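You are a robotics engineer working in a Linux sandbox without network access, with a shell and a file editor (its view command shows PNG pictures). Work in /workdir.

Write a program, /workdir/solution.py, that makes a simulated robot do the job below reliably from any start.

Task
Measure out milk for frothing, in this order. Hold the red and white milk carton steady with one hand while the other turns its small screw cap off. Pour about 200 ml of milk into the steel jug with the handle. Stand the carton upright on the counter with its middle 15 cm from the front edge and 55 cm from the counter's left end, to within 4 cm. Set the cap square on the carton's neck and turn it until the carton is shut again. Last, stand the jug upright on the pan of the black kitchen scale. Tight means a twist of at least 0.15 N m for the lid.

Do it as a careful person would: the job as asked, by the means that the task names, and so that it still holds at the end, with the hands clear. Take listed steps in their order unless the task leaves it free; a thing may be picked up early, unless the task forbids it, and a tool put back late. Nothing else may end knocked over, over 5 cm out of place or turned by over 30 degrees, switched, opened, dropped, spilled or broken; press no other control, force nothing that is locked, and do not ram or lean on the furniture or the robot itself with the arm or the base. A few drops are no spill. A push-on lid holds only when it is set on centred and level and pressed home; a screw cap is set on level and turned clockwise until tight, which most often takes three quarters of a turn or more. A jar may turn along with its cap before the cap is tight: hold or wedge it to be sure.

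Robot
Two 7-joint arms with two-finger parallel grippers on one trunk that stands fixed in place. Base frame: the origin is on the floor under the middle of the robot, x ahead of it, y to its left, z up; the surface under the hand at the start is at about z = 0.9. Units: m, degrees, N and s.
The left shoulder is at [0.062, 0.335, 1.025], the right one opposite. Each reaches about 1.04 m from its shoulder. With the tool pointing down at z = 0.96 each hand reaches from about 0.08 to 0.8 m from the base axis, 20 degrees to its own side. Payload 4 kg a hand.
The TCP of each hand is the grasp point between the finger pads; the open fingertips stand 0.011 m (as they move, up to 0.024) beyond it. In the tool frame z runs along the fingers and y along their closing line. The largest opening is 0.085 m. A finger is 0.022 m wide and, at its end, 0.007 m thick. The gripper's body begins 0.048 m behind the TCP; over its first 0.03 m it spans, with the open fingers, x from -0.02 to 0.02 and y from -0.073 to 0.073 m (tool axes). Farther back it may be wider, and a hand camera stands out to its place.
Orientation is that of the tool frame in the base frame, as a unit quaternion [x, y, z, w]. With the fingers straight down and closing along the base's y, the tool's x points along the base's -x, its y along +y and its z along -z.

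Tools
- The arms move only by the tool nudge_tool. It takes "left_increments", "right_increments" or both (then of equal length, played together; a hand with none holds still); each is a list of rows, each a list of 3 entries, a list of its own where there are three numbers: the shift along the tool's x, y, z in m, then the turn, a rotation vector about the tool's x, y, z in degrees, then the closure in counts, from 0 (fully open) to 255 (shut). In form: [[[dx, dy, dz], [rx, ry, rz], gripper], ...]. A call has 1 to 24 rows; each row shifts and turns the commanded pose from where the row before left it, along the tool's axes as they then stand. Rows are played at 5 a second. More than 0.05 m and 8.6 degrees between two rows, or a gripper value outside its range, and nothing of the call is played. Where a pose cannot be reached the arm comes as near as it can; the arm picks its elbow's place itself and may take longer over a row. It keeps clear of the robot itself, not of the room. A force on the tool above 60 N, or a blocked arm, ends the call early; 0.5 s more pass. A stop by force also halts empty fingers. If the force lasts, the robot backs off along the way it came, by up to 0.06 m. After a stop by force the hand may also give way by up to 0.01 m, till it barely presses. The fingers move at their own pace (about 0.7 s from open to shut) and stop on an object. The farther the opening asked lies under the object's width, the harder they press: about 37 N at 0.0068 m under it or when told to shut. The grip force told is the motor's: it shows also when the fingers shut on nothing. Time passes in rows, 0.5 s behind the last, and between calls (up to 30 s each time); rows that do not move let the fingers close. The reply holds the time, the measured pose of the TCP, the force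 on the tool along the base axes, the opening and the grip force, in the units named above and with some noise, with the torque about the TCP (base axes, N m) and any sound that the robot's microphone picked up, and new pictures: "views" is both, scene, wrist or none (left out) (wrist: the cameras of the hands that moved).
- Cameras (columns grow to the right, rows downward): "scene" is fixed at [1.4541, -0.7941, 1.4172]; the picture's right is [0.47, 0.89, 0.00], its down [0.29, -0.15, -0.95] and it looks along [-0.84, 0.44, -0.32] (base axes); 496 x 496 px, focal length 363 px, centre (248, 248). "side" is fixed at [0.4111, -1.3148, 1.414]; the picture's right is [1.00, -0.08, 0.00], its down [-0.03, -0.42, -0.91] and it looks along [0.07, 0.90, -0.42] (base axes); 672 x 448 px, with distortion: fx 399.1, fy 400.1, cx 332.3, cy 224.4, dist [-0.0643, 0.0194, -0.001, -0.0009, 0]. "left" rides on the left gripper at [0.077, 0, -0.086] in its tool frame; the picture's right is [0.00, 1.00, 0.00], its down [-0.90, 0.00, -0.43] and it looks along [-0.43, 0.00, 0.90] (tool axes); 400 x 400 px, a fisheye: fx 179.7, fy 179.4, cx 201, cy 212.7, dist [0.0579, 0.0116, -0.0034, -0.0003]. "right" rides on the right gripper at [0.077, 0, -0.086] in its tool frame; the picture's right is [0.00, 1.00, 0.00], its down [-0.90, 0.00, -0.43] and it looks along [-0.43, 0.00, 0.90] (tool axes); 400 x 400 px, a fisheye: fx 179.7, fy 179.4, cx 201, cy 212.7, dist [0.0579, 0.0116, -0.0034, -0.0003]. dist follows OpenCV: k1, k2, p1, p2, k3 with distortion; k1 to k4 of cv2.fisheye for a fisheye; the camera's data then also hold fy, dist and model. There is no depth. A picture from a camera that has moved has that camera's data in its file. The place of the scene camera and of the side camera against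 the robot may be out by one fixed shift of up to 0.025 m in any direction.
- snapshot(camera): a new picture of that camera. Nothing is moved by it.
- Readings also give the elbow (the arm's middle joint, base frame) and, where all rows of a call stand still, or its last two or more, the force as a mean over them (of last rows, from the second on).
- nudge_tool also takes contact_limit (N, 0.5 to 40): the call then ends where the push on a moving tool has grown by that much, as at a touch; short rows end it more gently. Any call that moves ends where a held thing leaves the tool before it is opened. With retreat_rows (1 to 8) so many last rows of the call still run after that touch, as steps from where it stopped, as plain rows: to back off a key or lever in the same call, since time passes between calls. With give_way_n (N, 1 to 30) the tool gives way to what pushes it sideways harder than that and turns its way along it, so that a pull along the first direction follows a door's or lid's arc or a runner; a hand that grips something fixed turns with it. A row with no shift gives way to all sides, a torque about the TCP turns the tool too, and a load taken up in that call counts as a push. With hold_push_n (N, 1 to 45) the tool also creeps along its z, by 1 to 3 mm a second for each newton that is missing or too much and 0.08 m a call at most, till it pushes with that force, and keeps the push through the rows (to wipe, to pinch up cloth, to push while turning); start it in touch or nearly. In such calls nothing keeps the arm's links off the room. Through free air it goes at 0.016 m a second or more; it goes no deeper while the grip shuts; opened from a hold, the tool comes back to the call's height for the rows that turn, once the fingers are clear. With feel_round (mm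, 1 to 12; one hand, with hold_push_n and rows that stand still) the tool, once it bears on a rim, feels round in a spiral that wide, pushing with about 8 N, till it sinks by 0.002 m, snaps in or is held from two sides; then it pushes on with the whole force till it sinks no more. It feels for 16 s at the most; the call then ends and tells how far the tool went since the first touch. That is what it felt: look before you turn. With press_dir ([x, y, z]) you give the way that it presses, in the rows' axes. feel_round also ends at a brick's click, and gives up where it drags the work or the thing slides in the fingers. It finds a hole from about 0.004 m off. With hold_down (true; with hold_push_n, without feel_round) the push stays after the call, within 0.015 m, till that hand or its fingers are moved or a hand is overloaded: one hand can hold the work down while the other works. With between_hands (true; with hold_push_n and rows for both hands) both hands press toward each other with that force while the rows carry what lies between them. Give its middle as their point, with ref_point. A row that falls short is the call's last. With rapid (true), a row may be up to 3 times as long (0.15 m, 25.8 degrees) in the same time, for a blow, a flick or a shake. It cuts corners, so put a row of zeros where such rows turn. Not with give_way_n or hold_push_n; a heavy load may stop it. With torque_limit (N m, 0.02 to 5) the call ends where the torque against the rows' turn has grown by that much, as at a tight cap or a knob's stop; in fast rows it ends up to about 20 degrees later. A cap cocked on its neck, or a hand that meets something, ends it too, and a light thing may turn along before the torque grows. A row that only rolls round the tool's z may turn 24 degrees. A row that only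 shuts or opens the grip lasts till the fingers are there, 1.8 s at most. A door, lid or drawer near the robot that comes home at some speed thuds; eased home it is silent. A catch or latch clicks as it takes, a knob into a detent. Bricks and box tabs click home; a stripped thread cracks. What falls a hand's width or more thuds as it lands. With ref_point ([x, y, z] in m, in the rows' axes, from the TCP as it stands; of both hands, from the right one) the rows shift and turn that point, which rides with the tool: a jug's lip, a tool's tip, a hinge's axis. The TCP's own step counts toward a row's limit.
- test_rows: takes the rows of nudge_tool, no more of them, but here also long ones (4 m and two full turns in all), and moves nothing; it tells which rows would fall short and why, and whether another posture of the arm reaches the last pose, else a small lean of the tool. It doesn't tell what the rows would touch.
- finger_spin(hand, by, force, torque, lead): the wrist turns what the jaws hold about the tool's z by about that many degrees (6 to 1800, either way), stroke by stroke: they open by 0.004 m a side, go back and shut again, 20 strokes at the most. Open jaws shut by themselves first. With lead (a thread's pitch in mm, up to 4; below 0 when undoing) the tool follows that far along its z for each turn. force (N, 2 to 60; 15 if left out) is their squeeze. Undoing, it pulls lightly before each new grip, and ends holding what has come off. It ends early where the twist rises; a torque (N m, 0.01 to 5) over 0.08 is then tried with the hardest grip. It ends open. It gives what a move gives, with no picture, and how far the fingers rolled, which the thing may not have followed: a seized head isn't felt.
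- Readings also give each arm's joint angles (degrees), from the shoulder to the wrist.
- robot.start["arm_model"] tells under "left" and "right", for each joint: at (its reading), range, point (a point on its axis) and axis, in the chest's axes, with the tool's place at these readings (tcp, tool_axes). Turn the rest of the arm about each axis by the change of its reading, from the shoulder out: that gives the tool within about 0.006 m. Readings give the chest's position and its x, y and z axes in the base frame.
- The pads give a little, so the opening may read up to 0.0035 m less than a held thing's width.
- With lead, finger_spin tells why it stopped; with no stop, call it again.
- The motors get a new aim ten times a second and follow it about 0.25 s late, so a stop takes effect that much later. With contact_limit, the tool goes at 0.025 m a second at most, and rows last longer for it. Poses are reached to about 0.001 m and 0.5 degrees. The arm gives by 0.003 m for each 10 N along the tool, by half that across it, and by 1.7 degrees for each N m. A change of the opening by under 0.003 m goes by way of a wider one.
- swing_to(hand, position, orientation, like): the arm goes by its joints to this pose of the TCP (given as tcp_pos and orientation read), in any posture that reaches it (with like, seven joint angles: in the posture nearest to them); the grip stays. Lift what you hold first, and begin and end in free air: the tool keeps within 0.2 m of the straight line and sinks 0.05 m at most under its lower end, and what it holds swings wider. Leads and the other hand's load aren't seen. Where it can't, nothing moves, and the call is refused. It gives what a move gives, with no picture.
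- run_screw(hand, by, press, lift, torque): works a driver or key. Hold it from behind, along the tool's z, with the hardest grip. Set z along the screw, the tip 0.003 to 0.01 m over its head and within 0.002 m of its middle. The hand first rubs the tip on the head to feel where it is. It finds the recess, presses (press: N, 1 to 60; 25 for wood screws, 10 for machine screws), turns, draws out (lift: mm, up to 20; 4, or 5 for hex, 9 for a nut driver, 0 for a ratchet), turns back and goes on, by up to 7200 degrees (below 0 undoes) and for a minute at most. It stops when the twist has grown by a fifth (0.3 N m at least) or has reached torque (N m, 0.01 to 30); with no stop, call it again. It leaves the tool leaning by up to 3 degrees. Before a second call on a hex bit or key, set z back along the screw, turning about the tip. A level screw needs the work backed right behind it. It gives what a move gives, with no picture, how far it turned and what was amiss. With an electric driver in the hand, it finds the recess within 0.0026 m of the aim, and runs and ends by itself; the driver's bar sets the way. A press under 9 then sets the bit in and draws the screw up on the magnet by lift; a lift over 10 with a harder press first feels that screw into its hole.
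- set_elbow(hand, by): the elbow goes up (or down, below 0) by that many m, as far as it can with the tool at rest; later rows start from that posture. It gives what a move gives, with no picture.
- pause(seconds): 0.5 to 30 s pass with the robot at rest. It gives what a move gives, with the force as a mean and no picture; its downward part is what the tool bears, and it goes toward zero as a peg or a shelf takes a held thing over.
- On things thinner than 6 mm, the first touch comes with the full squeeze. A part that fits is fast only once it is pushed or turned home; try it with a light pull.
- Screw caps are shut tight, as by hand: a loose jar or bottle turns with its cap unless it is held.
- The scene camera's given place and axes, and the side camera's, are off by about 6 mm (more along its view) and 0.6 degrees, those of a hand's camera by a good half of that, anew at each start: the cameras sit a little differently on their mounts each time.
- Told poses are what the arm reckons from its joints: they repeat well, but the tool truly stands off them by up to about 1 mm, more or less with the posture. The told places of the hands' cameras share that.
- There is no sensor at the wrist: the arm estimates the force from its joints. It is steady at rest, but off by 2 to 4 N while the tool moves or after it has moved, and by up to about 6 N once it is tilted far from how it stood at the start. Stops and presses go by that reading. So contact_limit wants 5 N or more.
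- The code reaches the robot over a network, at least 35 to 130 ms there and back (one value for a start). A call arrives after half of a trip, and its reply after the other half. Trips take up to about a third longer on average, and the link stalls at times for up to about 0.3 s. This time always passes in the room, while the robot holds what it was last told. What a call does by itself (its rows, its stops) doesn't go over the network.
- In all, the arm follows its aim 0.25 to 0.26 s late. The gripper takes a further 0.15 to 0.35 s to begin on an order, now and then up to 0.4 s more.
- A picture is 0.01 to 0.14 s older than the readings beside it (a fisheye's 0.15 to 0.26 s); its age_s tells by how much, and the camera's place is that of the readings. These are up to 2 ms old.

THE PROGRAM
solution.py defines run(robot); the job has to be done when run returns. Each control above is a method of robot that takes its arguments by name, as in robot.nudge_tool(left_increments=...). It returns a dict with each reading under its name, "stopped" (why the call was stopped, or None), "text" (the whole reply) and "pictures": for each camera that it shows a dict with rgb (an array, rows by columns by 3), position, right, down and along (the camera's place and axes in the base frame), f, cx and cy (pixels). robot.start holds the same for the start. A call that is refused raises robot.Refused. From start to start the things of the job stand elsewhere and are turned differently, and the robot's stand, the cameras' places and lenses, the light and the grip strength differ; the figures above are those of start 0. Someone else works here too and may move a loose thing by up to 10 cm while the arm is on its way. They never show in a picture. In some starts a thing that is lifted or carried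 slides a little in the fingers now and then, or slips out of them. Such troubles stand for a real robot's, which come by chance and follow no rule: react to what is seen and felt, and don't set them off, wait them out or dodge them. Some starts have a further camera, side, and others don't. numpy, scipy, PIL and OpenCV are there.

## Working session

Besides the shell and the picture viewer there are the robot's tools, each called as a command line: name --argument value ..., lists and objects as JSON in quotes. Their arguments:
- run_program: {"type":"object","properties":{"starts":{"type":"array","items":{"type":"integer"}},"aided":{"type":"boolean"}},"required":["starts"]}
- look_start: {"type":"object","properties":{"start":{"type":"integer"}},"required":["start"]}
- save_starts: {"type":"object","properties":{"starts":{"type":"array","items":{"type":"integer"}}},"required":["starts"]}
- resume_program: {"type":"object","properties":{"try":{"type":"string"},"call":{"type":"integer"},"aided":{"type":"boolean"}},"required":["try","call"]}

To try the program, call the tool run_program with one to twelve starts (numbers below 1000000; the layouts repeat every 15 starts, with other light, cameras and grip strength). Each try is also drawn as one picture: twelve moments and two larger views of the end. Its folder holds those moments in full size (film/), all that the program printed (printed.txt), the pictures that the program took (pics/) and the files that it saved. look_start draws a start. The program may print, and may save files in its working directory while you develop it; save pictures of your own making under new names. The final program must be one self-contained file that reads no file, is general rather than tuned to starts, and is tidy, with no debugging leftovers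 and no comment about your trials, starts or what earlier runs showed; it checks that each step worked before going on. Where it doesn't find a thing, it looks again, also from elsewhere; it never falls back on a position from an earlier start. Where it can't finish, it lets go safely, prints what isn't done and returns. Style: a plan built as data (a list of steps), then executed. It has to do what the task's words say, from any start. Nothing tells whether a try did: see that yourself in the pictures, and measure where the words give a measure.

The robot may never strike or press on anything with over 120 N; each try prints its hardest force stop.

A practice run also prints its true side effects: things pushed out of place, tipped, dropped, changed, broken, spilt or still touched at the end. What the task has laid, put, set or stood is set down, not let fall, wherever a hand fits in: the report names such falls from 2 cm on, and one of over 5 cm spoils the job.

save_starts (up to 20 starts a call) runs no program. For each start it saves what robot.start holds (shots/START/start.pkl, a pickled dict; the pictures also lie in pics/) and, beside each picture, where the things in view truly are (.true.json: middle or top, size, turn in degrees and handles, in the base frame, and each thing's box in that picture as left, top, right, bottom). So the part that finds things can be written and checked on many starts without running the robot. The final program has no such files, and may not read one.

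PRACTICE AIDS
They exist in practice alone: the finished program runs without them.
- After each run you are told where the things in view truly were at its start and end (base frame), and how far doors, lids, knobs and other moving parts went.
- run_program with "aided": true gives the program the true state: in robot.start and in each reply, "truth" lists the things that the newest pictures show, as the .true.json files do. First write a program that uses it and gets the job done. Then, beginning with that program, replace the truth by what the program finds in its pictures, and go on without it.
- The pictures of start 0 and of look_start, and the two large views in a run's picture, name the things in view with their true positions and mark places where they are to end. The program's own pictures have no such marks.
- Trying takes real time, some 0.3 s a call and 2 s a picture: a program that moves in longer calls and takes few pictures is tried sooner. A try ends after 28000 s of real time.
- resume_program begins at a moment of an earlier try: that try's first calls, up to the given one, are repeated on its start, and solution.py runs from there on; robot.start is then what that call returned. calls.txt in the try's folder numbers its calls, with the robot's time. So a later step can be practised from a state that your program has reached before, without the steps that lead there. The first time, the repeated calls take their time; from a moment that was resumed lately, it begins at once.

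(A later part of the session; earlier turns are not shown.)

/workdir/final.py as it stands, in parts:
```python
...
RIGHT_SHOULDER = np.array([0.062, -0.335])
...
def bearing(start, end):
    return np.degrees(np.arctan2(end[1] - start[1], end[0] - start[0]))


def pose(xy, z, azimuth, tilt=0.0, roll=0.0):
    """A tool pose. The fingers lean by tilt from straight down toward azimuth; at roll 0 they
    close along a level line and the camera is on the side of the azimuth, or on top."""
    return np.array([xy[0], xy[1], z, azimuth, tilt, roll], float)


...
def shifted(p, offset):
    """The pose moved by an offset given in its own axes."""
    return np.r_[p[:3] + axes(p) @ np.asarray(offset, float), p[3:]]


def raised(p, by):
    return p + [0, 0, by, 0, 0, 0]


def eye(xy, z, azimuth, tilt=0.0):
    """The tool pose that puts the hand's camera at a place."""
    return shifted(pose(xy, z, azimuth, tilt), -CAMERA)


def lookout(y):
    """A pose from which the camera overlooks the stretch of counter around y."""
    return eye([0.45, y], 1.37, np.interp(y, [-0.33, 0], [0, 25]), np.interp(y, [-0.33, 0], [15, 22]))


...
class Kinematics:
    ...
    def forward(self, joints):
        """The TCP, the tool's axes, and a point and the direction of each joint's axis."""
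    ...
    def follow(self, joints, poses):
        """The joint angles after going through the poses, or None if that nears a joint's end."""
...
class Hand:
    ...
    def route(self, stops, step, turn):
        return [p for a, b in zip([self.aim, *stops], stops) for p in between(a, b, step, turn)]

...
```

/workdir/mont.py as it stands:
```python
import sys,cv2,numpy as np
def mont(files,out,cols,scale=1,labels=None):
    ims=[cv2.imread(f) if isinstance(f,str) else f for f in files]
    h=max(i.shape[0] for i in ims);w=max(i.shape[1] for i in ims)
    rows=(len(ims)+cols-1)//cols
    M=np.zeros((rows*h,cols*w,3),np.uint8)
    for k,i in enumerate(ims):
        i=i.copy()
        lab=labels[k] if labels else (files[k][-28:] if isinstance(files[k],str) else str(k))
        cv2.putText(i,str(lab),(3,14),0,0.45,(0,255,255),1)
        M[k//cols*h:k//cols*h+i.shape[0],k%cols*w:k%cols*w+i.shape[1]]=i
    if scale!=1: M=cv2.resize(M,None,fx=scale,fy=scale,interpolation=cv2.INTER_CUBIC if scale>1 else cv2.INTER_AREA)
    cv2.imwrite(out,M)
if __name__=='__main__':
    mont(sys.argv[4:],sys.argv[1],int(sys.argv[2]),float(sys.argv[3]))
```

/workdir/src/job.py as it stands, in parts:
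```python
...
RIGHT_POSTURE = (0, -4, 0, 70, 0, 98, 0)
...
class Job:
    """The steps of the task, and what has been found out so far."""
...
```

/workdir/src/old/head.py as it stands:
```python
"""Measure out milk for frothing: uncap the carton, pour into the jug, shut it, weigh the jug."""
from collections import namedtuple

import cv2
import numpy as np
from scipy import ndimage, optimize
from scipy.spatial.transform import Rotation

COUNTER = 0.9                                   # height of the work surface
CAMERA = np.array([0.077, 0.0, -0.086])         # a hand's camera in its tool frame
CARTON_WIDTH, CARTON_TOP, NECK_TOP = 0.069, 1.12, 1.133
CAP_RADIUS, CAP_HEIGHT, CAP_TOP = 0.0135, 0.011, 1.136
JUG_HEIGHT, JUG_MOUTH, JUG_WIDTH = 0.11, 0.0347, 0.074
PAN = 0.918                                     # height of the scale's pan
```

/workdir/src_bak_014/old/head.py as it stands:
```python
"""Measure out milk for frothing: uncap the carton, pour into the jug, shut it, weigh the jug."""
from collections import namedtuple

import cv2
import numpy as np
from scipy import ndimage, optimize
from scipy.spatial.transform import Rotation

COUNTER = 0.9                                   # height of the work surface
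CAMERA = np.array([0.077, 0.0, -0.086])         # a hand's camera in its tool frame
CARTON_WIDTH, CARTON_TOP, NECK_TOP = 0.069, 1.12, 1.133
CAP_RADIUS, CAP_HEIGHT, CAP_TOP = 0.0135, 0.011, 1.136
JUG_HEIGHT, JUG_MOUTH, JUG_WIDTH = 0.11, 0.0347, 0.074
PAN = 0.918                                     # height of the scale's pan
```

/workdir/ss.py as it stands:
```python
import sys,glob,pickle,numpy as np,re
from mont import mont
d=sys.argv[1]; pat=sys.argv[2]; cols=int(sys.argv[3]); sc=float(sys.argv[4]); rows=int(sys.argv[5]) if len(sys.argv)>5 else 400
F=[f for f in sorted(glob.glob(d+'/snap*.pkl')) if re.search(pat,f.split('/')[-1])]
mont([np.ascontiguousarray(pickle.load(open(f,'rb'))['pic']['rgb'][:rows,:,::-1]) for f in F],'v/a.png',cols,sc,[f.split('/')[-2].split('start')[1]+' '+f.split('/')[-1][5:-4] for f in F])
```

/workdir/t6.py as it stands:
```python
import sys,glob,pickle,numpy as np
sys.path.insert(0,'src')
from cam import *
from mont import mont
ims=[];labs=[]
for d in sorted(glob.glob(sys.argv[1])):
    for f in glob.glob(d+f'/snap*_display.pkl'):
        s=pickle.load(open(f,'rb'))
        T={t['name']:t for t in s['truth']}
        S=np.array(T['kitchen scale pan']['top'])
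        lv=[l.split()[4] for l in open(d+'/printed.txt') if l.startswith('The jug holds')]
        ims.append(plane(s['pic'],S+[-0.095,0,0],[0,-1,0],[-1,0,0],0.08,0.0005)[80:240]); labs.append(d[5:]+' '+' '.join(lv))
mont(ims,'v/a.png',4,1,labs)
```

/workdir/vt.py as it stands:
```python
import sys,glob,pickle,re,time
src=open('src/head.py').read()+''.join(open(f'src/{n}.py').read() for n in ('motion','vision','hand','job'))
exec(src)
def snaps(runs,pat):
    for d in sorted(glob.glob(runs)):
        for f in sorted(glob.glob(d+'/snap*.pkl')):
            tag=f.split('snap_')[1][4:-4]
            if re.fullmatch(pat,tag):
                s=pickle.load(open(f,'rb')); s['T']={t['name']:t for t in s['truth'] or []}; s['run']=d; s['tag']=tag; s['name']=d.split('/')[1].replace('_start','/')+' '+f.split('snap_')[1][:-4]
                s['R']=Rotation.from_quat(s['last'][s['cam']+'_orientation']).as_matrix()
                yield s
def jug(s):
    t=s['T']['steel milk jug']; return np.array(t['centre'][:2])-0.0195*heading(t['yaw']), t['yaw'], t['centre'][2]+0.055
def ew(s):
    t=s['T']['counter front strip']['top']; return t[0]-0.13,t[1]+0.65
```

run_program --starts '[10,11,1,2,3,4]' --aided true

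```text
start 10: the program ran to its end; ended at 372 s after 165 calls; force stops 0; side effects: none; picture: runs/016_start10/film.png
truly, at the start (base frame, m): milk carton middle [0.489, -0.304, 1.016], turned 18.0 degrees; steel milk jug middle [0.43, 0.056, 0.955], turned -103.0 degrees; counter front strip top [0.48, -0.4, 0.9], turned -90.0 degrees; kitchen scale pan top [0.768, 0.145, 0.918], turned -90.0 degrees; lid middle [0.489, -0.304, 1.131], turned 17.0 degrees; kitchen scale tare button middle [0.664, 0.09, 0.919], slid to -0.0 (shut 0.0, open 0.002)
truly, at the end (base frame, m): milk carton middle [0.503, -0.292, 1.016], turned 45.0 degrees; steel milk jug middle [0.779, 0.162, 0.973], turned 51.0 degrees; counter front strip top [0.48, -0.4, 0.9], turned -90.0 degrees; kitchen scale pan top [0.768, 0.145, 0.918], turned -90.0 degrees; kitchen scale tare button middle [0.664, 0.09, 0.919], slid to -0.0 (shut 0.0, open 0.002); kitchen scale middle [0.75, 0.145, 0.909], turned -90.0 degrees; cup lid middle [0.67, -0.035, 0.906], turned -75.0 degrees; cup lid middle [0.78, -0.02, 0.906], turned 10.0 degrees; paper cup middle [0.695, -0.16, 0.959], turned -80.0 degrees; plastic cup middle [0.82, -0.145, 0.959], turned -40.0 degrees; sponge middle [0.95, 0.175, 0.916]; steel spoon pot middle [0.97, 0.085, 0.95], turned -90.0 degrees; paper cup middle [0.68, -0.275, 0.959], turned -100.0 degrees; lid middle [0.503, -0.292, 1.131], turned -163.0 degrees; plastic cup middle [0.805, -0.265, 0.959], turned -90.0 degrees
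truly, parts that move: kitchen scale tare button slides from 0 (shut) to 2 (open) mm: -0 at the start, -0 to -0 on the way, -0 at the end; left tray key slides from 0 (shut) to 2 (open) mm: -0 at the start, -0 to -0 on the way, -0 at the end; middle tray key slides from 0 (shut) to 2 (open) mm: -0 at the start, -0 to -0 on the way, -0 at the end; ice key slides from 0 (shut) to 2 (open) mm: -0 at the start, -0 to -0 on the way, -0 at the end; right tray key slides from 0 (shut) to 2 (open) mm: -0 at the start, -0 to -0 on the way, -0 at the end; cold water key slides from 0 (shut) to 2 (open) mm: -0 at the start, -0 to -0 on the way, -0 at the end; pump switch turns from 0 (shut) to 90 (open) degrees: 90 at the start, 90 to 90 on the way, 90 at the end; hot tap key slides from 0 (shut) to 2 (open) mm: -0 at the start, -0 to -0 on the way, -0 at the end
                                                                                                                                                                                                                                                                                                                                                                                                                                                                                                                                                                                                                                                                                                                                                                                                                                                                                                                                                                                                                                                                                                                                                                                                                                                                                                                                                                                                                                                                                                                                                                                              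                                                                                                                                                                                                                                                                                                                                                                                                                                                                                                                                                                                                                                                                                                                                                                                                                                                                                                                                                                                                  end

start 11: the program ran to its end; ended at 530 s after 286 calls; force stops 0; side effects: none; picture: runs/016_start11/film.png
truly, at the start (base frame, m): milk carton middle [0.522, -0.202, 1.016], turned 86.0 degrees; steel milk jug middle [0.423, -0.002, 0.955], turned 122.0 degrees; counter front strip top [0.48, -0.35, 0.9], turned -90.0 degrees; kitchen scale pan top [0.748, 0.18, 0.918], turned -90.0 degrees; lid middle [0.522, -0.202, 1.131], turned 86.0 degrees; cup lid middle [0.65, 0.0, 0.906], turned -75.0 degrees
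truly, at the end (base frame, m): milk carton middle [0.507, -0.244, 1.016], turned 45.0 degrees; steel milk jug middle [0.757, 0.196, 0.973], turned 52.0 degrees; counter front strip top [0.48, -0.35, 0.9], turned -90.0 degrees; kitchen scale pan top [0.748, 0.18, 0.918], turned -90.0 degrees; kitchen scale tare button middle [0.644, 0.125, 0.919], slid to -0.0 (shut 0.0, open 0.002); kitchen scale middle [0.73, 0.18, 0.909], turned -90.0 degrees; cup lid middle [0.65, 0.0, 0.906], turned -75.0 degrees; cup lid middle [0.76, 0.015, 0.906], turned 10.0 degrees; paper cup middle [0.675, -0.125, 0.959], turned -80.0 degrees; left counter drawer middle [0.537, -0.018, 0.744], slid to 0.0 (shut 0.0, open 0.38); plastic cup middle [0.8, -0.11, 0.959], turned -40.0 degrees; sponge middle [0.93, 0.21, 0.916]; steel spoon pot middle [0.95, 0.12, 0.95], turned -90.0 degrees; paper cup middle [0.66, -0.24, 0.959], turned -100.0 degrees; lid middle [0.507, -0.244, 1.131], turned -41.0 degrees; plastic cup middle [0.785, -0.23, 0.959], turned -90.0 degrees
truly, parts that move: left tray key slides from 0 (shut) to 2 (open) mm: -0 at the start, -0 to -0 on the way, -0 at the end; kitchen scale tare button slides from 0 (shut) to 2 (open) mm: -0 at the start, -0 to -0 on the way, -0 at the end; middle tray key slides from 0 (shut) to 2 (open) mm: -0 at the start, -0 to -0 on the way, -0 at the end; ice key slides from 0 (shut) to 2 (open) mm: -0 at the start, -0 to -0 on the way, -0 at the end; cold water key slides from 0 (shut) to 2 (open) mm: -0 at the start, -0 to -0 on the way, -0 at the end; right tray key slides from 0 (shut) to 2 (open) mm: -0 at the start, -0 to -0 on the way, -0 at the end; pump switch turns from 0 (shut) to 90 (open) degrees: 90 at the start, 90 to 90 on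 the way, 90 at the end; hot tap key slides from 0 (shut) to 2 (open) mm: -0 at the start, -0 to -0 on the way, -0 at the end
                                                                                                                                                                                                                                                                                                                                                                                                                                                                                                                                                                                                                                                                                                                                                                                                                                                                                                                                                                                                                                                                                                                                                                                                                                                                                                                                                                                                                                                                                                                                                                                                                                                                                                                                                                                                                                                                                                                                                                                                                                                                                                                                                                                                                                                                                                                                                                  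                                                                                                                                                                                                                              end

start 1: the program ran to its end; ended at 372 s after 193 calls; force stops 0; side effects: milk jug tipped; spilled 115 ml or g; spilled 29 ml, which were soaked up; something was spilt; picture: runs/016_start1/film.png
truly, at the start (base frame, m): milk carton middle [0.521, -0.415, 1.016], turned -138.0 degrees; steel milk jug middle [0.509, 0.088, 0.955], turned 109.0 degrees; counter front strip top [0.48, -0.4, 0.9], turned -90.0 degrees; kitchen scale pan top [0.768, 0.099, 0.918], turned -90.0 degrees; lid middle [0.521, -0.415, 1.131], turned -138.0 degrees; kitchen scale tare button middle [0.664, 0.044, 0.919], slid to -0.0 (shut 0.0, open 0.002)
truly, at the end (base frame, m): milk carton middle [0.506, -0.304, 1.016], turned -135.0 degrees; steel milk jug middle [0.621, 0.084, 0.967], turned 82.0 degrees; counter front strip top [0.48, -0.4, 0.9], turned -90.0 degrees; kitchen scale pan top [0.768, 0.099, 0.918], turned -90.0 degrees; lid middle [0.506, -0.304, 1.131], turned 138.0 degrees; pump switch middle [0.704, -0.546, 0.948], turned to 90.0 degrees (shut 0.0, open 90.0); right tray key middle [0.705, -0.502, 0.942], slid to -0.0 (shut 0.0, open 0.002); middle tray key middle [0.705, -0.458, 0.942], slid to -0.0 (shut 0.0, open 0.002)
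truly, parts that move: kitchen scale tare button slides from 0 (shut) to 2 (open) mm: -0 at the start, -0 to -0 on the way, -0 at the end; left tray key slides from 0 (shut) to 2 (open) mm: -0 at the start, -0 to -0 on the way, -0 at the end; middle tray key slides from 0 (shut) to 2 (open) mm: -0 at the start, -0 to -0 on the way, -0 at the end; right tray key slides from 0 (shut) to 2 (open) mm: -0 at the start, -0 to -0 on the way, -0 at the end; pump switch turns from 0 (shut) to 90 (open) degrees: 90 at the start, 90 to 90 on the way, 90 at the end; ice key slides from 0 (shut) to 2 (open) mm: -0 at the start, -0 to -0 on the way, -0 at the end; cold water key slides from 0 (shut) to 2 (open) mm: -0 at the start, -0 to -0 on the way, -0 at the end; hot tap key slides from 0 (shut) to 2 (open) mm: -0 at the start, -0 to -0 on the way, -0 at the end
                                                                                                                                                                                                                                                                                                                                                                                                                                                                                                                                                                                                                                                                                                                                                                                                                                                                                                                                                                                                                                                                                                                                                                                                                                                                                                                                                                                                                                                                                                                                                                                              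                                                                                                                                                                                                                                                                                                                                                                                                                                                                                                                                                                                                                                                                                                                                                                                                                                                                                                                                                                                                  end

start 2: the program ran to its end; ended at 306 s after 149 calls; force stops 0; side effects: none; picture: runs/016_start2/film.png
truly, at the start (base frame, m): milk carton middle [0.514, -0.305, 1.016], turned -112.0 degrees; steel milk jug middle [0.411, -0.071, 0.955], turned 102.0 degrees; counter front strip top [0.48, -0.35, 0.9], turned -90.0 degrees; kitchen scale pan top [0.768, 0.151, 0.918], turned -90.0 degrees; lid middle [0.514, -0.305, 1.131], turned -112.0 degrees; cup lid middle [0.67, -0.029, 0.906], turned -75.0 degrees
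truly, at the end (base frame, m): milk carton middle [0.505, -0.246, 1.016], turned -135.0 degrees; steel milk jug middle [0.779, 0.164, 0.973], turned 51.0 degrees; counter front strip top [0.48, -0.35, 0.9], turned -90.0 degrees; kitchen scale pan top [0.768, 0.151, 0.918], turned -90.0 degrees; kitchen scale tare button middle [0.664, 0.096, 0.919], slid to -0.0 (shut 0.0, open 0.002); kitchen scale middle [0.75, 0.151, 0.909], turned -90.0 degrees; cup lid middle [0.67, -0.029, 0.906], turned -75.0 degrees; cup lid middle [0.78, -0.014, 0.906], turned 10.0 degrees; paper cup middle [0.695, -0.154, 0.959], turned -80.0 degrees; left counter drawer middle [0.537, -0.018, 0.744], slid to 0.0 (shut 0.0, open 0.38); plastic cup middle [0.82, -0.139, 0.959], turned -40.0 degrees; sponge middle [0.95, 0.181, 0.916]; steel spoon pot middle [0.97, 0.091, 0.95], turned -90.0 degrees; lid middle [0.505, -0.246, 1.131], turned 135.0 degrees; paper cup middle [0.68, -0.269, 0.959], turned -100.0 degrees; plastic cup middle [0.805, -0.259, 0.959], turned -90.0 degrees
truly, parts that move: left tray key slides from 0 (shut) to 2 (open) mm: -0 at the start, -0 to -0 on the way, -0 at the end; kitchen scale tare button slides from 0 (shut) to 2 (open) mm: -0 at the start, -0 to -0 on the way, -0 at the end; middle tray key slides from 0 (shut) to 2 (open) mm: -0 at the start, -0 to -0 on the way, -0 at the end; right tray key slides from 0 (shut) to 2 (open) mm: -0 at the start, -0 to -0 on the way, -0 at the end; ice key slides from 0 (shut) to 2 (open) mm: -0 at the start, -0 to -0 on the way, -0 at the end; cold water key slides from 0 (shut) to 2 (open) mm: -0 at the start, -0 to -0 on the way, -0 at the end; pump switch turns from 0 (shut) to 90 (open) degrees: 90 at the start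, 90 to 90 on the way, 90 at the end; hot tap key slides from 0 (shut) to 2 (open) mm: -0 at the start, -0 to -0 on the way, -0 at the end
                                                                                                                                                                                                                                                                                                                                                                                                                                                                                                                                                                                                                                                                                                                                                                                                                                                                                                                                                                                                                                                                                                                                                                                                                                                                                                                                                                                                                                                                                                                                                                                                                                                                                                                                                                                                                                                                                                                                                                                                                                                                                                                                                                                                                                                                                                                                                     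                                                                                                                                                                                                                                           end

start 3: the program ran to its end; ended at 605 s after 298 calls; force stops 0; side effects: none; picture: runs/016_start3/film.png
truly, at the start (base frame, m): milk carton middle [0.531, -0.274, 1.016], turned -18.0 degrees; steel milk jug middle [0.477, -0.004, 0.955], turned -42.0 degrees; counter front strip top [0.48, -0.4, 0.9], turned -90.0 degrees; kitchen scale pan top [0.768, 0.104, 0.918], turned -90.0 degrees; lid middle [0.531, -0.274, 1.131], turned -18.0 degrees
truly, at the end (base frame, m): milk carton middle [0.511, -0.299, 1.016], turned -45.0 degrees; steel milk jug middle [0.775, 0.121, 0.973], turned 52.0 degrees; counter front strip top [0.48, -0.4, 0.9], turned -90.0 degrees; kitchen scale pan top [0.768, 0.104, 0.918], turned -90.0 degrees; kitchen scale tare button middle [0.664, 0.049, 0.919], slid to -0.0 (shut 0.0, open 0.002); kitchen scale middle [0.75, 0.104, 0.909], turned -90.0 degrees; cup lid middle [0.67, -0.076, 0.906], turned -75.0 degrees; cup lid middle [0.78, -0.061, 0.906], turned 10.0 degrees; paper cup middle [0.695, -0.201, 0.959], turned -80.0 degrees; left counter drawer middle [0.537, -0.068, 0.744], slid to 0.0 (shut 0.0, open 0.38); plastic cup middle [0.82, -0.186, 0.959], turned -40.0 degrees; sponge middle [0.95, 0.134, 0.916]; steel spoon pot middle [0.97, 0.044, 0.95], turned -90.0 degrees; lid middle [0.511, -0.299, 1.131], turned -138.0 degrees; paper cup middle [0.68, -0.316, 0.959], turned -100.0 degrees; plastic cup middle [0.805, -0.306, 0.959], turned -90.0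 degrees
truly, parts that move: kitchen scale tare button slides from 0 (shut) to 2 (open) mm: -0 at the start, -0 to -0 on the way, -0 at the end; left tray key slides from 0 (shut) to 2 (open) mm: -0 at the start, -0 to -0 on the way, -0 at the end; middle tray key slides from 0 (shut) to 2 (open) mm: -0 at the start, -0 to -0 on the way, -0 at the end; ice key slides from 0 (shut) to 2 (open) mm: -0 at the start, -0 to -0 on the way, -0 at the end; right tray key slides from 0 (shut) to 2 (open) mm: -0 at the start, -0 to -0 on the way, -0 at the end; cold water key slides from 0 (shut) to 2 (open) mm: -0 at the start, -0 to -0 on the way, -0 at the end; pump switch turns from 0 (shut) to 90 (open) degrees: 90 at the start, 90 to 90 on the way, 90 at the end; hot tap key slides from 0 (shut) to 2 (open) mm: -0 at the start, -0 to -0 on the way, -0 at the end
                                                                                                                                                                                                                                                                                                                                                                                                                                                                                                                                                                                                                                                                                                                                                                                                                                                                                                                                                                                                                                                                                                                                                                                                                                                                                                                                                                                                                                                                                                                                                                                     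                                                                                                                                                                                                                                                                                                                                                                                                                                                                                                                                                                                                                                                                                                                                                                                                                                                                                                                                                                                                           end

start 4: the program ran to its end; ended at 330 s after 147 calls; force stops 0; side effects: none; picture: runs/016_start4/film.png
truly, at the start (base frame, m): milk carton middle [0.553, -0.309, 1.016], turned 173.0 degrees; steel milk jug middle [0.498, 0.0, 0.955], turned 83.0 degrees; counter front strip top [0.53, -0.4, 0.9], turned -90.0 degrees; kitchen scale pan top [0.818, 0.098, 0.918], turned -90.0 degrees; lid middle [0.553, -0.309, 1.131], turned 172.0 degrees
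truly, at the end (base frame, m): milk carton middle [0.554, -0.3, 1.016], turned 135.0 degrees; steel milk jug middle [0.828, 0.111, 0.973], turned 52.0 degrees; counter front strip top [0.53, -0.4, 0.9], turned -90.0 degrees; kitchen scale pan top [0.818, 0.098, 0.918], turned -90.0 degrees; kitchen scale tare button middle [0.714, 0.043, 0.919], slid to -0.0 (shut 0.0, open 0.002); kitchen scale middle [0.8, 0.098, 0.909], turned -90.0 degrees; cup lid middle [0.72, -0.082, 0.906], turned -75.0 degrees; cup lid middle [0.83, -0.067, 0.906], turned 10.0 degrees; paper cup middle [0.745, -0.207, 0.959], turned -80.0 degrees; plastic cup middle [0.87, -0.192, 0.959], turned -40.0 degrees; sponge middle [1.0, 0.128, 0.916]; steel spoon pot middle [1.02, 0.038, 0.95], turned -90.0 degrees; lid middle [0.554, -0.3, 1.131], turned 45.0 degrees; paper cup middle [0.73, -0.322, 0.959], turned -100.0 degrees; plastic cup middle [0.855, -0.312, 0.959], turned -90.0 degrees
truly, parts that move: left tray key slides from 0 (shut) to 2 (open) mm: -0 at the start, -0 to -0 on the way, -0 at the end; middle tray key slides from 0 (shut) to 2 (open) mm: -0 at the start, -0 to -0 on the way, -0 at the end; ice key slides from 0 (shut) to 2 (open) mm: -0 at the start, -0 to -0 on the way, -0 at the end; right tray key slides from 0 (shut) to 2 (open) mm: -0 at the start, -0 to -0 on the way, -0 at the end; cold water key slides from 0 (shut) to 2 (open) mm: -0 at the start, -0 to -0 on the way, -0 at the end; pump switch turns from 0 (shut) to 90 (open) degrees: 90 at the start, 90 to 90 on the way, 90 at the end; hot tap key slides from 0 (shut) to 2 (open) mm: -0 at the start, -0 to -0 on the way, -0 at the end; kitchen scale tare button slides from 0 (shut) to 2 (open) mm: -0 at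 the start, -0 to -0 on the way, -0 at the end
                                                                                                                                                                                                                                                                                                                                                                                                                                                                                                                                                                                                                                                                                                                                                                                                                                                                                                                                                                                                                                                                                                                                                                                                                                                                                                                                                                                                                                                                                                                                                                                                                                                                                                                                                                                                                                                                                                                                                                                                                                                                                                                                                                                                                                                                                                                                                                                                                                                 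                                                                                                                                               end
```

```bash
cd /workdir; for d in runs/016_*; do echo "== $d"; grep -E "^(While|Not|The|real)|pourjug|feel_round|spin" $d/printed.txt | sed -E 's/ J\[[^]]*\]//' | cut -c1-210; done
```

```text
== runs/016_start1
  133.4 uncap.spin r (67s) P[0.4943,-0.3816,1.1554] F[-0.1,0.6,-0.5] w0.0267 g40.8  fingers rolled: -341.0 | strokes: 4 | stopped: it has come off its thread and is still held
    = pourjug -25 0.77 [-0.1  2.5]
    = pourjug -58 0.54 [-1.   0.4]
The jug holds about 199 ml.
  248.1 recap.spin r (92s) P[0.5058,-0.3035,1.1501] F[0.1,-1.0,0.0] w0.0409 g0.1  fingers rolled: 250.0 | strokes: 4 | stopped: the twist at the wrist rose to the torque asked for
While trying to stand the jug on the scale: the right hand was held up: stopped in row 5 (right hand): the held thing left the tool; the commanded pose is now the measured one
While trying to stand the jug on the scale: the scale is not to be seen
While trying to stand the jug on the scale: the scale is not to be seen
While trying to stand the jug on the scale: the scale is not to be seen
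While trying to stand the jug on the scale: the scale is not to be seen
While trying to stand the jug on the scale: the scale is not to be seen
Not done: stand the jug on the scale; display
real 1106.5051529407501
== runs/016_start10
While trying to stand the jug ready: the jug is not where it was
  170.7 uncap.spin r (69s) P[0.4928,-0.37,1.1563] F[-0.9,1.4,-0.9] w0.0267 g43.6  fingers rolled: -371.0 | strokes: 4 | stopped: it has come off its thread and is still held
    = pourjug -25 0.71 [-1.2 -0.7]
    = pourjug -58 0.54 [-1.4 -1.6]
The jug holds about 195 ml.
  307.4 recap.spin r (151s) P[0.5033,-0.2918,1.146] F[0.5,1.4,-1.1] w0.0408 g0.0  fingers rolled: 369.0 | strokes: 6 | stopped: the twist at the wrist rose to the torque asked for
The job is done.
real 1016.3232424259186
== runs/016_start11
  151.3 uncap.spin r (62s) P[0.4946,-0.3225,1.1551] F[-0.8,0.3,-1.0] w0.0269 g29.8  fingers rolled: -351.0 | strokes: 4 | stopped: it has come off its thread and is still held
While trying to pour the milk into the jug: the carton has shifted in the fingers
    = pourjug -25 0.74 [-0.3  0. ]
    = pourjug -58 0.57 [-0.7 -0.7]
While trying to stand the carton at its place: the carton has shifted in the fingers
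The jug holds about 203 ml.
  469.2 recap.spin r (94s) P[0.507,-0.244,1.151] F[0.8,0.5,0.4] w0.0408 g0.1  fingers rolled: 266.0 | strokes: 4 | stopped: the twist at the wrist rose to the torque asked for
The job is done.
real 1391.1748292446136
== runs/016_start2
  133.2 uncap.spin r (63s) P[0.4905,-0.3232,1.1552] F[-2.5,1.0,0.7] w0.0268 g30.6  fingers rolled: -351.0 | strokes: 4 | stopped: it has come off its thread and is still held
    = pourjug -25 0.71 [-0.5 -0.1]
    = pourjug -58 0.53 [-0.6 -0.7]
The jug holds about 197 ml.
  246.9 recap.spin r (79s) P[0.5042,-0.2458,1.1495] F[-2.2,-0.9,1.0] w0.0411 g0.2  fingers rolled: 250.0 | strokes: 4 | stopped: the twist at the wrist rose to the torque asked for
The job is done.
real 832.8097171783447
== runs/016_start3
  135.1 uncap.spin r (67s) P[0.4961,-0.3734,1.156] F[-0.5,-0.6,-0.4] w0.0273 g35.0  fingers rolled: -371.0 | strokes: 4 | stopped: it has come off its thread and is still held
While trying to pour the milk into the jug: the carton has shifted in the fingers
While trying to pour the milk into the jug: the carton has shifted in the fingers
    = pourjug -25 0.73 [-0.8 -2.3]
While trying to pour the milk into the jug: the carton has shifted in the fingers
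    = pourjug -25 0.76 [-0.8 -0.6]
    = pourjug -58 0.62 [-1.1 -1.1]
The jug holds about 195 ml.
  513.6 recap.feel_round r (72s) P[0.5117,-0.2988,1.1523] F[-0.1,-0.3,7.5] w0.0268 g34.5  the right tool went since the first touch: [-0.0008, 0.0003, -0.0044]
  542.6 recap.spin r (91s) P[0.5111,-0.299,1.1499] F[-0.1,-0.9,-1.5] w0.0407 g0.1  fingers rolled: 266.0 | strokes: 4 | stopped: the twist at the wrist rose to the torque asked for
The job is done.
real 1594.618148803711
== runs/016_start4
  133.1 uncap.spin r (63s) P[0.5434,-0.3797,1.1562] F[1.2,-0.6,-0.2] w0.0268 g29.0  fingers rolled: -341.0 | strokes: 4 | stopped: it has come off its thread and is still held
    = pourjug -25 0.69 [1.  0.8]
    = pourjug -58 0.53 [0.8 0.5]
The jug holds about 196 ml.
  239.4 recap.feel_round r (57s) P[0.5538,-0.3,1.1531] F[-1.5,-1.2,8.8] w0.0268 g28.9  the right tool went since the first touch: [-0.001, 0.0007, -0.0044]
  268.4 recap.spin r (89s) P[0.554,-0.3,1.1504] F[-0.4,-1.1,-1.0] w0.0409 g0.0  fingers rolled: 260.0 | strokes: 4 | stopped: the twist at the wrist rose to the torque asked for
The job is done.
real 928.390228509903
```

```bash
cd /workdir && awk '/weigh.scan/{f=1} f' runs/016_start1/printed.txt | head -48 | cut -c1-260
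```

```text
  snap 41 weigh.scan C[0.506,-0.304,1.016]-135/0 J[0.535,-0.059,0.955]53/0 L[0.506,-0.304,1.131]138/0
  274.0 weigh.fly r (3s) P[0.478,-0.1009,1.107] J[18,12,-13,84,3,69,-2] F[-0.9,0.3,0.0] w0.0853 g0.1  
  snap 42 weigh.inspect C[0.506,-0.304,1.016]-135/0 J[0.535,-0.059,0.955]53/0 L[0.506,-0.304,1.131]138/0
    = locate [ 0.5246 -0.0725] 52.3754 1.0426 0.9175
  278.1 weigh.bring_jug r (5s) P[0.4745,-0.1145,1.0252] J[20,4,8,140,-127,30,146] F[-2.3,2.1,-0.7] w0.0853 g0.0  
  snap 43 weigh.confirm C[0.506,-0.304,1.016]-135/0 J[0.535,-0.059,0.955]53/0 L[0.506,-0.304,1.131]138/0
    = refine [ 0.5243 -0.0731] 52.685 1.0183 0.6804
  281.5 weigh.feel r (4s) P[0.5201,-0.0763,0.9881] J[29,17,14,135,-140,35,155] F[-2.3,1.3,-1.2] w0.0853 g0.1  
  283.4 weigh.jaws r (4s) P[0.5201,-0.0768,0.9883] J[29,17,14,135,-140,36,155] F[-2.2,1.0,1.2] w0.0744 g40.2  
  284.5 weigh.carry r (2s) P[0.5205,-0.0766,1.002] J[28,14,12,133,-135,32,150] F[-3.4,2.6,-6.3] w0.0744 g39.8  
  286.1 weigh.carry r (3s) P[0.5328,-0.0329,1.0037] J[36,17,13,129,-144,28,153] F[-2.4,1.5,-4.6] w0.0744 g40.8  
  287.6 weigh.carry r (3s) P[0.5454,0.0097,1.0033] J[45,20,18,124,-148,26,152] F[-2.8,1.2,-5.5] w0.0744 g40.2  
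  289.2 weigh.carry r (3s) P[0.5587,0.0523,1.0033] J[52,24,22,118,-150,22,148] F[-2.1,1.8,-4.6] w0.0744 g40.9  
  290.9 weigh.carry r (3s) P[0.5714,0.0952,1.0028] J[57,28,24,111,-148,19,142] F[-3.3,1.3,-4.8] w0.0744 g40.8  
  292.0 weigh.carry r (3s) P[0.5719,0.0943,1.021] J[55,26,22,110,-145,16,140] F[-3.0,2.2,-5.2] w0.0744 g40.4  
  snap 44 weigh.confirm C[0.506,-0.304,1.016]-135/0 J[0.587,0.112,0.987]53/0 L[0.506,-0.304,1.131]138/0
    = refine [0.7473 0.0988] -0.475 0.9909 0.6186
  294.5 weigh.carry r (31s) P[0.6097,0.0966,1.0227] J[48,28,16,104,-141,14,139] F[-3.0,1.9,-0.1] w0.0 g33.1  stopped in row 5 (right hand): the held thing left the tool; the commanded pose is now the measured one
While trying to stand the jug on the scale: the right hand was held up: stopped in row 5 (right hand): the held thing left the tool; the commanded pose is now the measured one
  296.0 recover.jaws r (12s) P[0.6097,0.0965,1.0229] J[48,28,16,104,-141,14,139] F[-2.5,2.1,0.4] w0.0853 g0.0  
  296.8 recover.jaws r (5s) P[0.6097,0.0965,1.0228] J[48,28,16,104,-141,14,139] F[-2.5,2.0,0.1] w0.0853 g0.0  
  299.7 recover.feel r (24s) P[0.5709,0.0638,1.0546] J[47,20,14,111,-137,12,137] F[-3.0,1.9,-1.3] w0.0853 g0.1  
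  303.8 recover r (7s) P[0.3936,-0.0777,1.2215] J[-75,32,-142,116,-122,-44,131] F[-2.3,1.6,-1.1] w0.0853 g0.0  
  312.3 recover.swing r (16s) P[0.3976,-0.3295,1.2667] J[-6,-4,-5,72,-1,98,1] F[-0.9,1.3,0.6] w0.0853 g0.1  
  314.0 recover.fly r (4s) P[0.3982,-0.4806,1.2679] J[-19,1,12,67,-8,100,29] F[-0.5,1.0,0.7] w0.0853 g0.0  
  317.5 weigh.fly r (15s) P[0.4131,-0.0164,1.259] J[28,11,-26,60,14,90,-24] F[-1.1,0.4,0.4] w0.0853 g0.0  
  snap 45 weigh.scan C[0.506,-0.304,1.016]-135/0 J[0.621,0.084,0.967]82/77 L[0.506,-0.304,1.131]138/0
  318.6 weigh.fly r (2s) P[0.4145,0.043,1.2617] J[37,18,-26,50,21,95,-31] F[-1.9,0.3,-0.4] w0.0853 g0.0  
  snap 46 weigh.scan C[0.506,-0.304,1.016]-135/0 J[0.621,0.084,0.967]82/77 L[0.506,-0.304,1.131]138/0
  320.2 weigh.fly r (3s) P[0.4109,-0.0747,1.2622] J[22,5,-23,65,10,90,-22] F[-1.1,0.9,-0.3] w0.0853 g0.1  
  snap 47 weigh.scan C[0.506,-0.304,1.016]-135/0 J[0.621,0.084,0.967]82/77 L[0.506,-0.304,1.131]138/0
While trying to stand the jug on the scale: the scale is not to be seen
  321.0 recover.jaws r (1s) P[0.4111,-0.0742,1.2619] J[22,5,-23,65,10,90,-22] F[0.0,0.1,0.0] w0.0853 g0.0  
  321.8 recover r (1s) P[0.4109,-0.0751,1.2626] J[22,6,-23,64,10,91,-21] F[-0.4,1.0,-0.9] w0.0853 g0.2  
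  323.8 recover.swing r (4s) P[0.3974,-0.3301,1.2666] J[-2,-4,-1,72,0,98,0] F[-0.8,0.5,-0.6] w0.0853 g0.1  
  325.7 recover.fly r (3s) P[0.3984,-0.4806,1.2677] J[-15,1,16,66,-8,100,29] F[-0.5,1.8,1.3] w0.0853 g0.1  
  329.2 weigh.fly r (6s) P[0.4149,-0.0153,1.2607] J[27,11,-27,60,15,91,-25] F[-1.1,0.2,-0.2] w0.0853 g0.1  
  snap 48 weigh.scan C[0.506,-0.304,1.016]-135/0 J[0.621,0.084,0.967]82/77 L[0.506,-0.304,1.131]138/0
  330.2 weigh.fly r (2s) P[0.4143,0.043,1.2613] J[37,18,-28,50,22,95,-32] F[-2.2,-1.1,0.2] w0.0853 g0.0  
  snap 49 weigh.scan C[0.506,-0.304,1.016]-135/0 J[0.621,0.084,0.967]82/77 L[0.506,-0.304,1.131]138/0
  331.9 weigh.fly r (3s) P[0.4118,-0.0755,1.2621] J[20,5,-24,65,10,90,-21] F[-0.5,2.3,-0.4] w0.0853 g0.0  
  snap 50 weigh.scan C[0.506,-0.304,1.016]-135/0 J[0.621,0.084,0.967]82/77 L[0.506,-0.304,1.131]138/0
While trying to stand the jug on the scale: the scale is not to be seen
  332.7 recover.jaws r (2s) P[0.4118,-0.075,1.262] J[20,5,-24,65,10,90,-21] F[-0.5,1.6,-0.2] w0.0853 g0.0  
  333.5 recover r (2s) P[0.411,-0.0742,1.2621] J[20,6,-24,65,11,91,-22] F[-0.9,0.8,0.5] w0.0853 g0.1  
  335.5 recover.swing r (4s) P[0.3973,-0.33,1.267] J[-3,-5,-2,72,-1,98,1] F[-0.8,0.9,0.0] w0.0853 g0.0  
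  337.2 recover.fly r (3s) P[0.3978,-0.4805,1.2676] J[-16,1,14,66,-8,100,29] F[-0.1,0.8,-0.2] w0.0853 g0.0  
  340.7 weigh.fly r (5s) P[0.4159,-0.0159,1.2613] J[26,11,-29,60,16,90,-25] F[-1.1,0.0,-0.4] w0.0853 g0.1  
```

View /workdir/runs/016_start1/film.png

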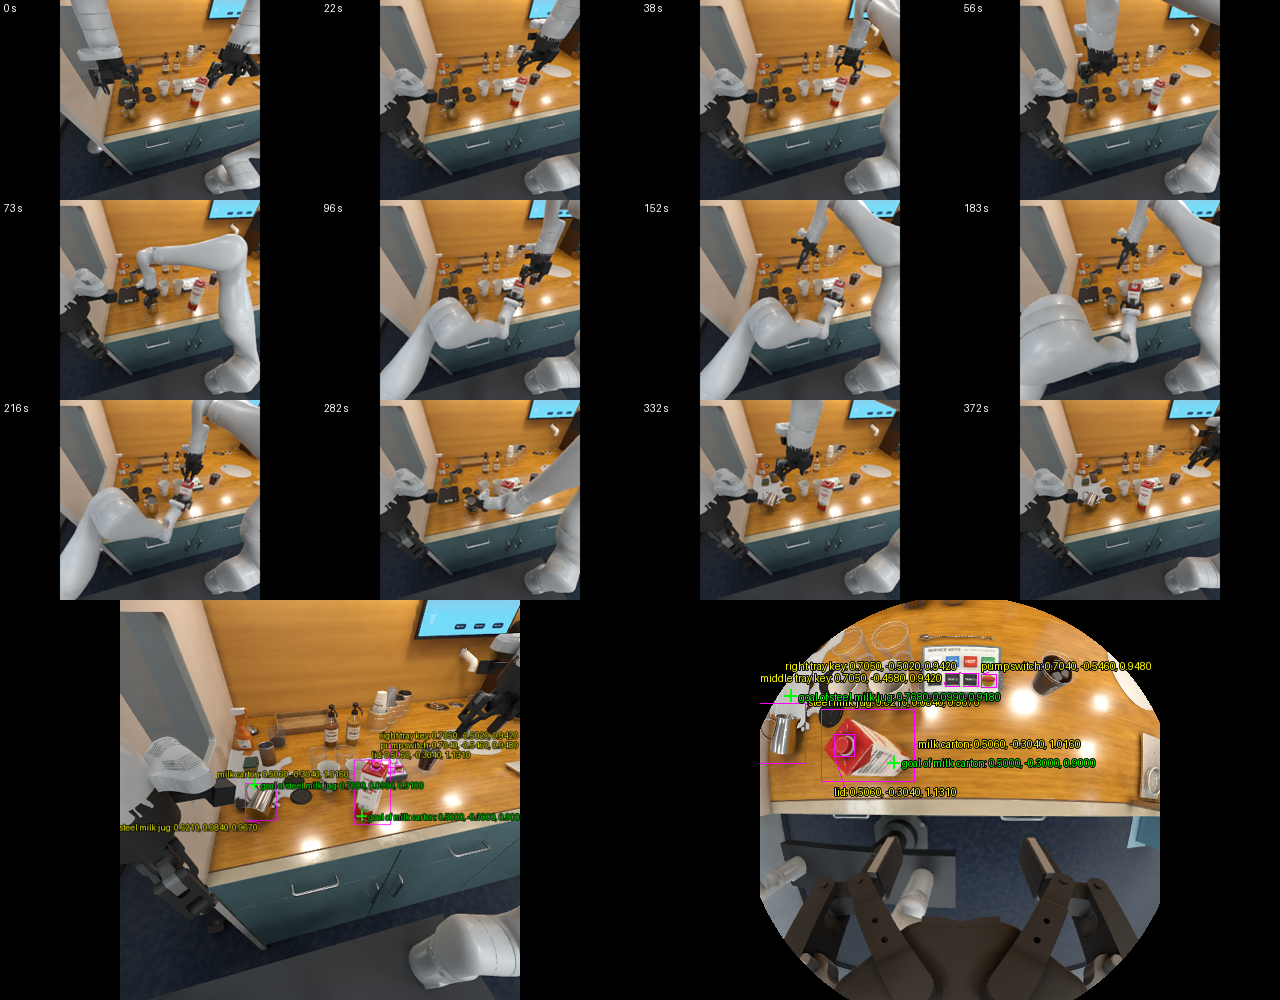

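```bash
cd /workdir && python3 t6.py 'runs/016*' && cp v/a.png v/b.png && python3 ss.py 'runs/016_start1' '04[345]_' 3 1.2
```

```text
(no output)
```

View /workdir/v/a.png

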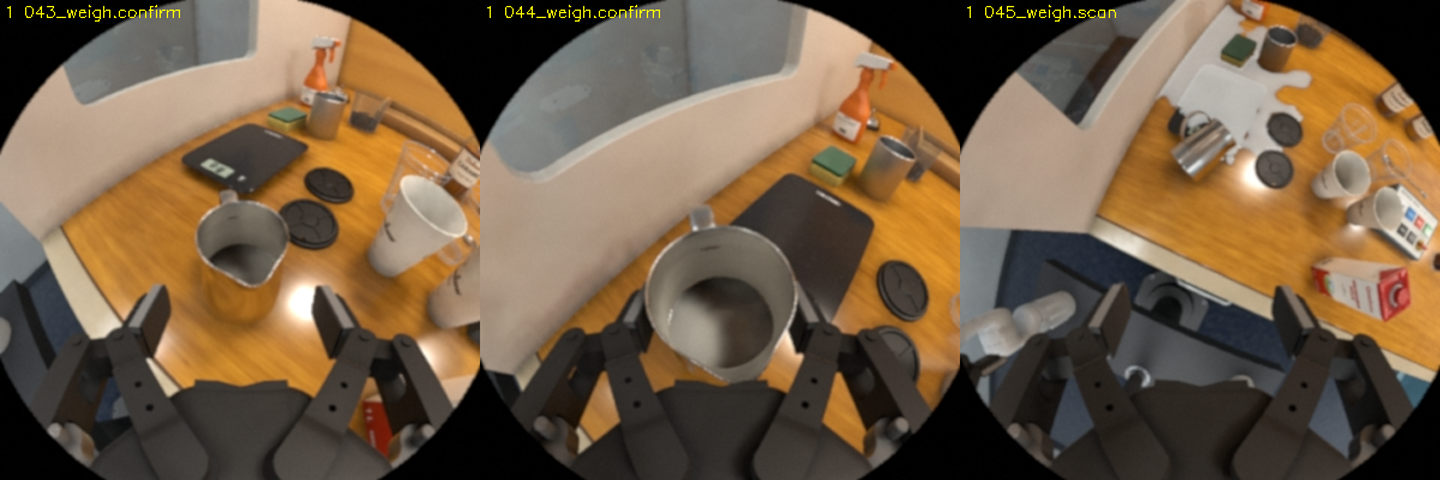

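View /workdir/v/b.png

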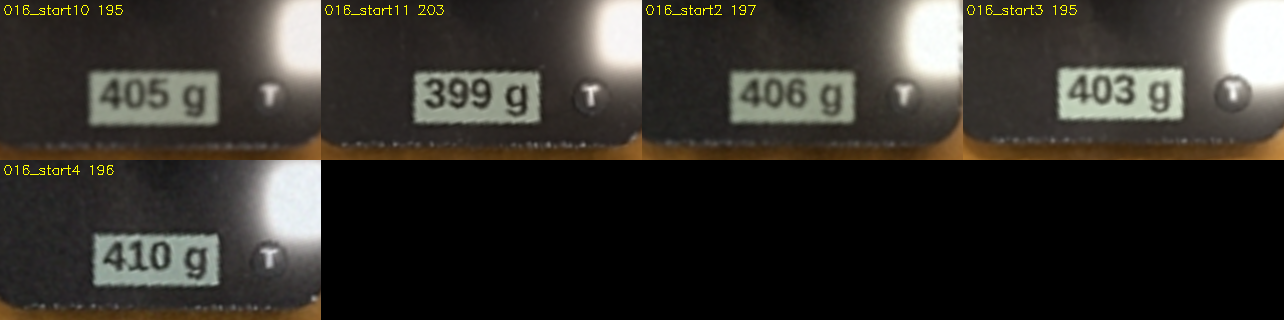

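```bash
cd /workdir && grep -n -E " 27[2-9]\.[0-9] s" runs/016_start1/calls.txt; cat > t21.py <<'EOF'
from vt import *
st=pickle.load(open('shots/0/start.pkl','rb'))
class Rb: start=st
job=Job(Rb); R=job.right
tcp,tool,pts,_=R.arm.forward(np.array(RIGHT_POSTURE,float)); print('dist joints to tcp',np.linalg.norm(pts-tcp,axis=1).round(3))
for tilt in (58,66,72,78):
  for az in (-10,0,10,20,30,40):
    out=[]
    for e,w,px in ((.35,.25,.40),(.4,.35,.44),(.35,.35,.42),(.4,.25,.44)):
        j=np.array([.525,w-.32]); pan=np.array([e+px,w-.15])
        c=eye(j,1.21,bearing(RIGHT_SHOULDER,j),15)
        R.aim=lookout(-.33); q=R.arm.follow(RIGHT_POSTURE,[R.aim]+R.route([lookout(0),c],.1,30)); R.aim=c
        g=pose(j,.972,az,tilt); P=pose(pan,.99,az,tilt); pre=shifted(g,[0,0,-.07])
        q1=R.arm.follow(q,R.route([raised(shifted(g,[0,0,-.08]),.06),pre],.03,8))
        if q1 is None: out.append('pre fails'); continue
        R.aim=pre; q2=R.arm.follow(q1,R.route([g,pose(pan-[.18,0],.99,az,tilt),P,shifted(P,[0,0,-.09])],.04,8))
        out.append(f"J4 {q1[3]:.0f} J5 {q1[4]:.0f} J6 {q1[5]:.0f} J7 {q1[6]:.0f} "+('ok' if q2 is not None else 'FAIL'))
    print(tilt,az,' | '.join(out))
EOF
python3 t21.py
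```

```text
124:124 274.0 s nudge_tool
125:125 274.1 s snapshot
126:126 278.1 s nudge_tool
127:127 278.2 s snapshot
dist joints to tcp [0.511 0.425 0.36  0.409 0.313 0.309 0.142]
58 -10 J4 119 J5 83 J6 66 J7 -135 ok | J4 103 J5 74 J6 66 J7 -127 FAIL | J4 103 J5 74 J6 66 J7 -127 FAIL | J4 119 J5 83 J6 66 J7 -135 ok
58 0 J4 128 J5 94 J6 57 J7 -136 ok | J4 113 J5 83 J6 57 J7 -129 FAIL | J4 113 J5 83 J6 57 J7 -129 ok | J4 128 J5 94 J6 57 J7 -136 ok
58 10 J4 135 J5 109 J6 48 J7 -139 ok | J4 121 J5 96 J6 48 J7 -133 ok | J4 121 J5 96 J6 48 J7 -133 ok | J4 135 J5 109 J6 48 J7 -139 ok
58 20 J4 139 J5 126 J6 43 J7 -139 ok | J4 128 J5 114 J6 38 J7 -139 ok | J4 128 J5 114 J6 38 J7 -139 ok | J4 139 J5 126 J6 43 J7 -139 ok
58 30 pre fails | J4 132 J5 141 J6 29 J7 -152 ok | J4 132 J5 141 J6 29 J7 -152 ok | pre fails
58 40 J4 140 J5 -136 J6 31 J7 156 ok | J4 133 J5 -14 J6 -25 J7 21 ok | J4 133 J5 -14 J6 -25 J7 21 ok | J4 140 J5 -136 J6 31 J7 156 ok
66 -10 J4 123 J5 90 J6 76 J7 -148 ok | J4 106 J5 81 J6 71 J7 -138 FAIL | J4 106 J5 81 J6 71 J7 -138 FAIL | J4 123 J5 90 J6 76 J7 -148 ok
66 0 J4 133 J5 103 J6 72 J7 -151 ok | J4 117 J5 93 J6 65 J7 -143 FAIL | J4 117 J5 93 J6 65 J7 -143 ok | J4 133 J5 103 J6 72 J7 -151 ok
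66 10 J4 142 J5 118 J6 69 J7 -153 ok | J4 127 J5 108 J6 60 J7 -149 ok | J4 127 J5 108 J6 60 J7 -149 ok | J4 142 J5 118 J6 69 J7 -153 ok
66 20 pre fails | J4 135 J5 127 J6 55 J7 -156 ok | J4 135 J5 127 J6 55 J7 -156 ok | pre fails
66 30 pre fails | J4 140 J5 152 J6 50 J7 -164 ok | J4 140 J5 152 J6 50 J7 -164 ok | pre fails
66 40 pre fails | J4 140 J5 -10 J6 -47 J7 22 ok | J4 140 J5 -10 J6 -47 J7 22 ok | pre fails
72 -10 J4 125 J5 94 J6 84 J7 -156 ok | J4 108 J5 86 J6 76 J7 -145 FAIL | J4 108 J5 86 J6 76 J7 -145 ok | J4 125 J5 94 J6 84 J7 -156 ok
72 0 J4 136 J5 106 J6 84 J7 -161 ok | J4 119 J5 98 J6 72 J7 -152 ok | J4 119 J5 98 J6 72 J7 -152 ok | J4 136 J5 106 J6 84 J7 -161 ok
72 10 pre fails | J4 130 J5 113 J6 70 J7 -159 ok | J4 130 J5 113 J6 70 J7 -159 ok | pre fails
72 20 pre fails | J4 139 J5 132 J6 69 J7 -164 ok | J4 139 J5 132 J6 69 J7 -164 ok | pre fails
72 30 pre fails | pre fails | pre fails | pre fails
72 40 pre fails | pre fails | pre fails | pre fails
78 -10 J4 127 J5 97 J6 92 J7 -164 ok | J4 109 J5 89 J6 82 J7 -152 FAIL | J4 109 J5 89 J6 82 J7 -152 ok | J4 127 J5 97 J6 92 J7 -164 ok
78 0 pre fails | J4 121 J5 101 J6 80 J7 -160 ok | J4 121 J5 101 J6 80 J7 -160 ok | pre fails
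78 10 pre fails | J4 132 J5 116 J6 80 J7 -167 ok | J4 132 J5 116 J6 80 J7 -167 ok | pre fails
78 20 pre fails | pre fails | pre fails | pre fails
78 30 pre fails | pre fails | pre fails | pre fails
78 40 pre fails | pre fails | pre fails | pre fails
```

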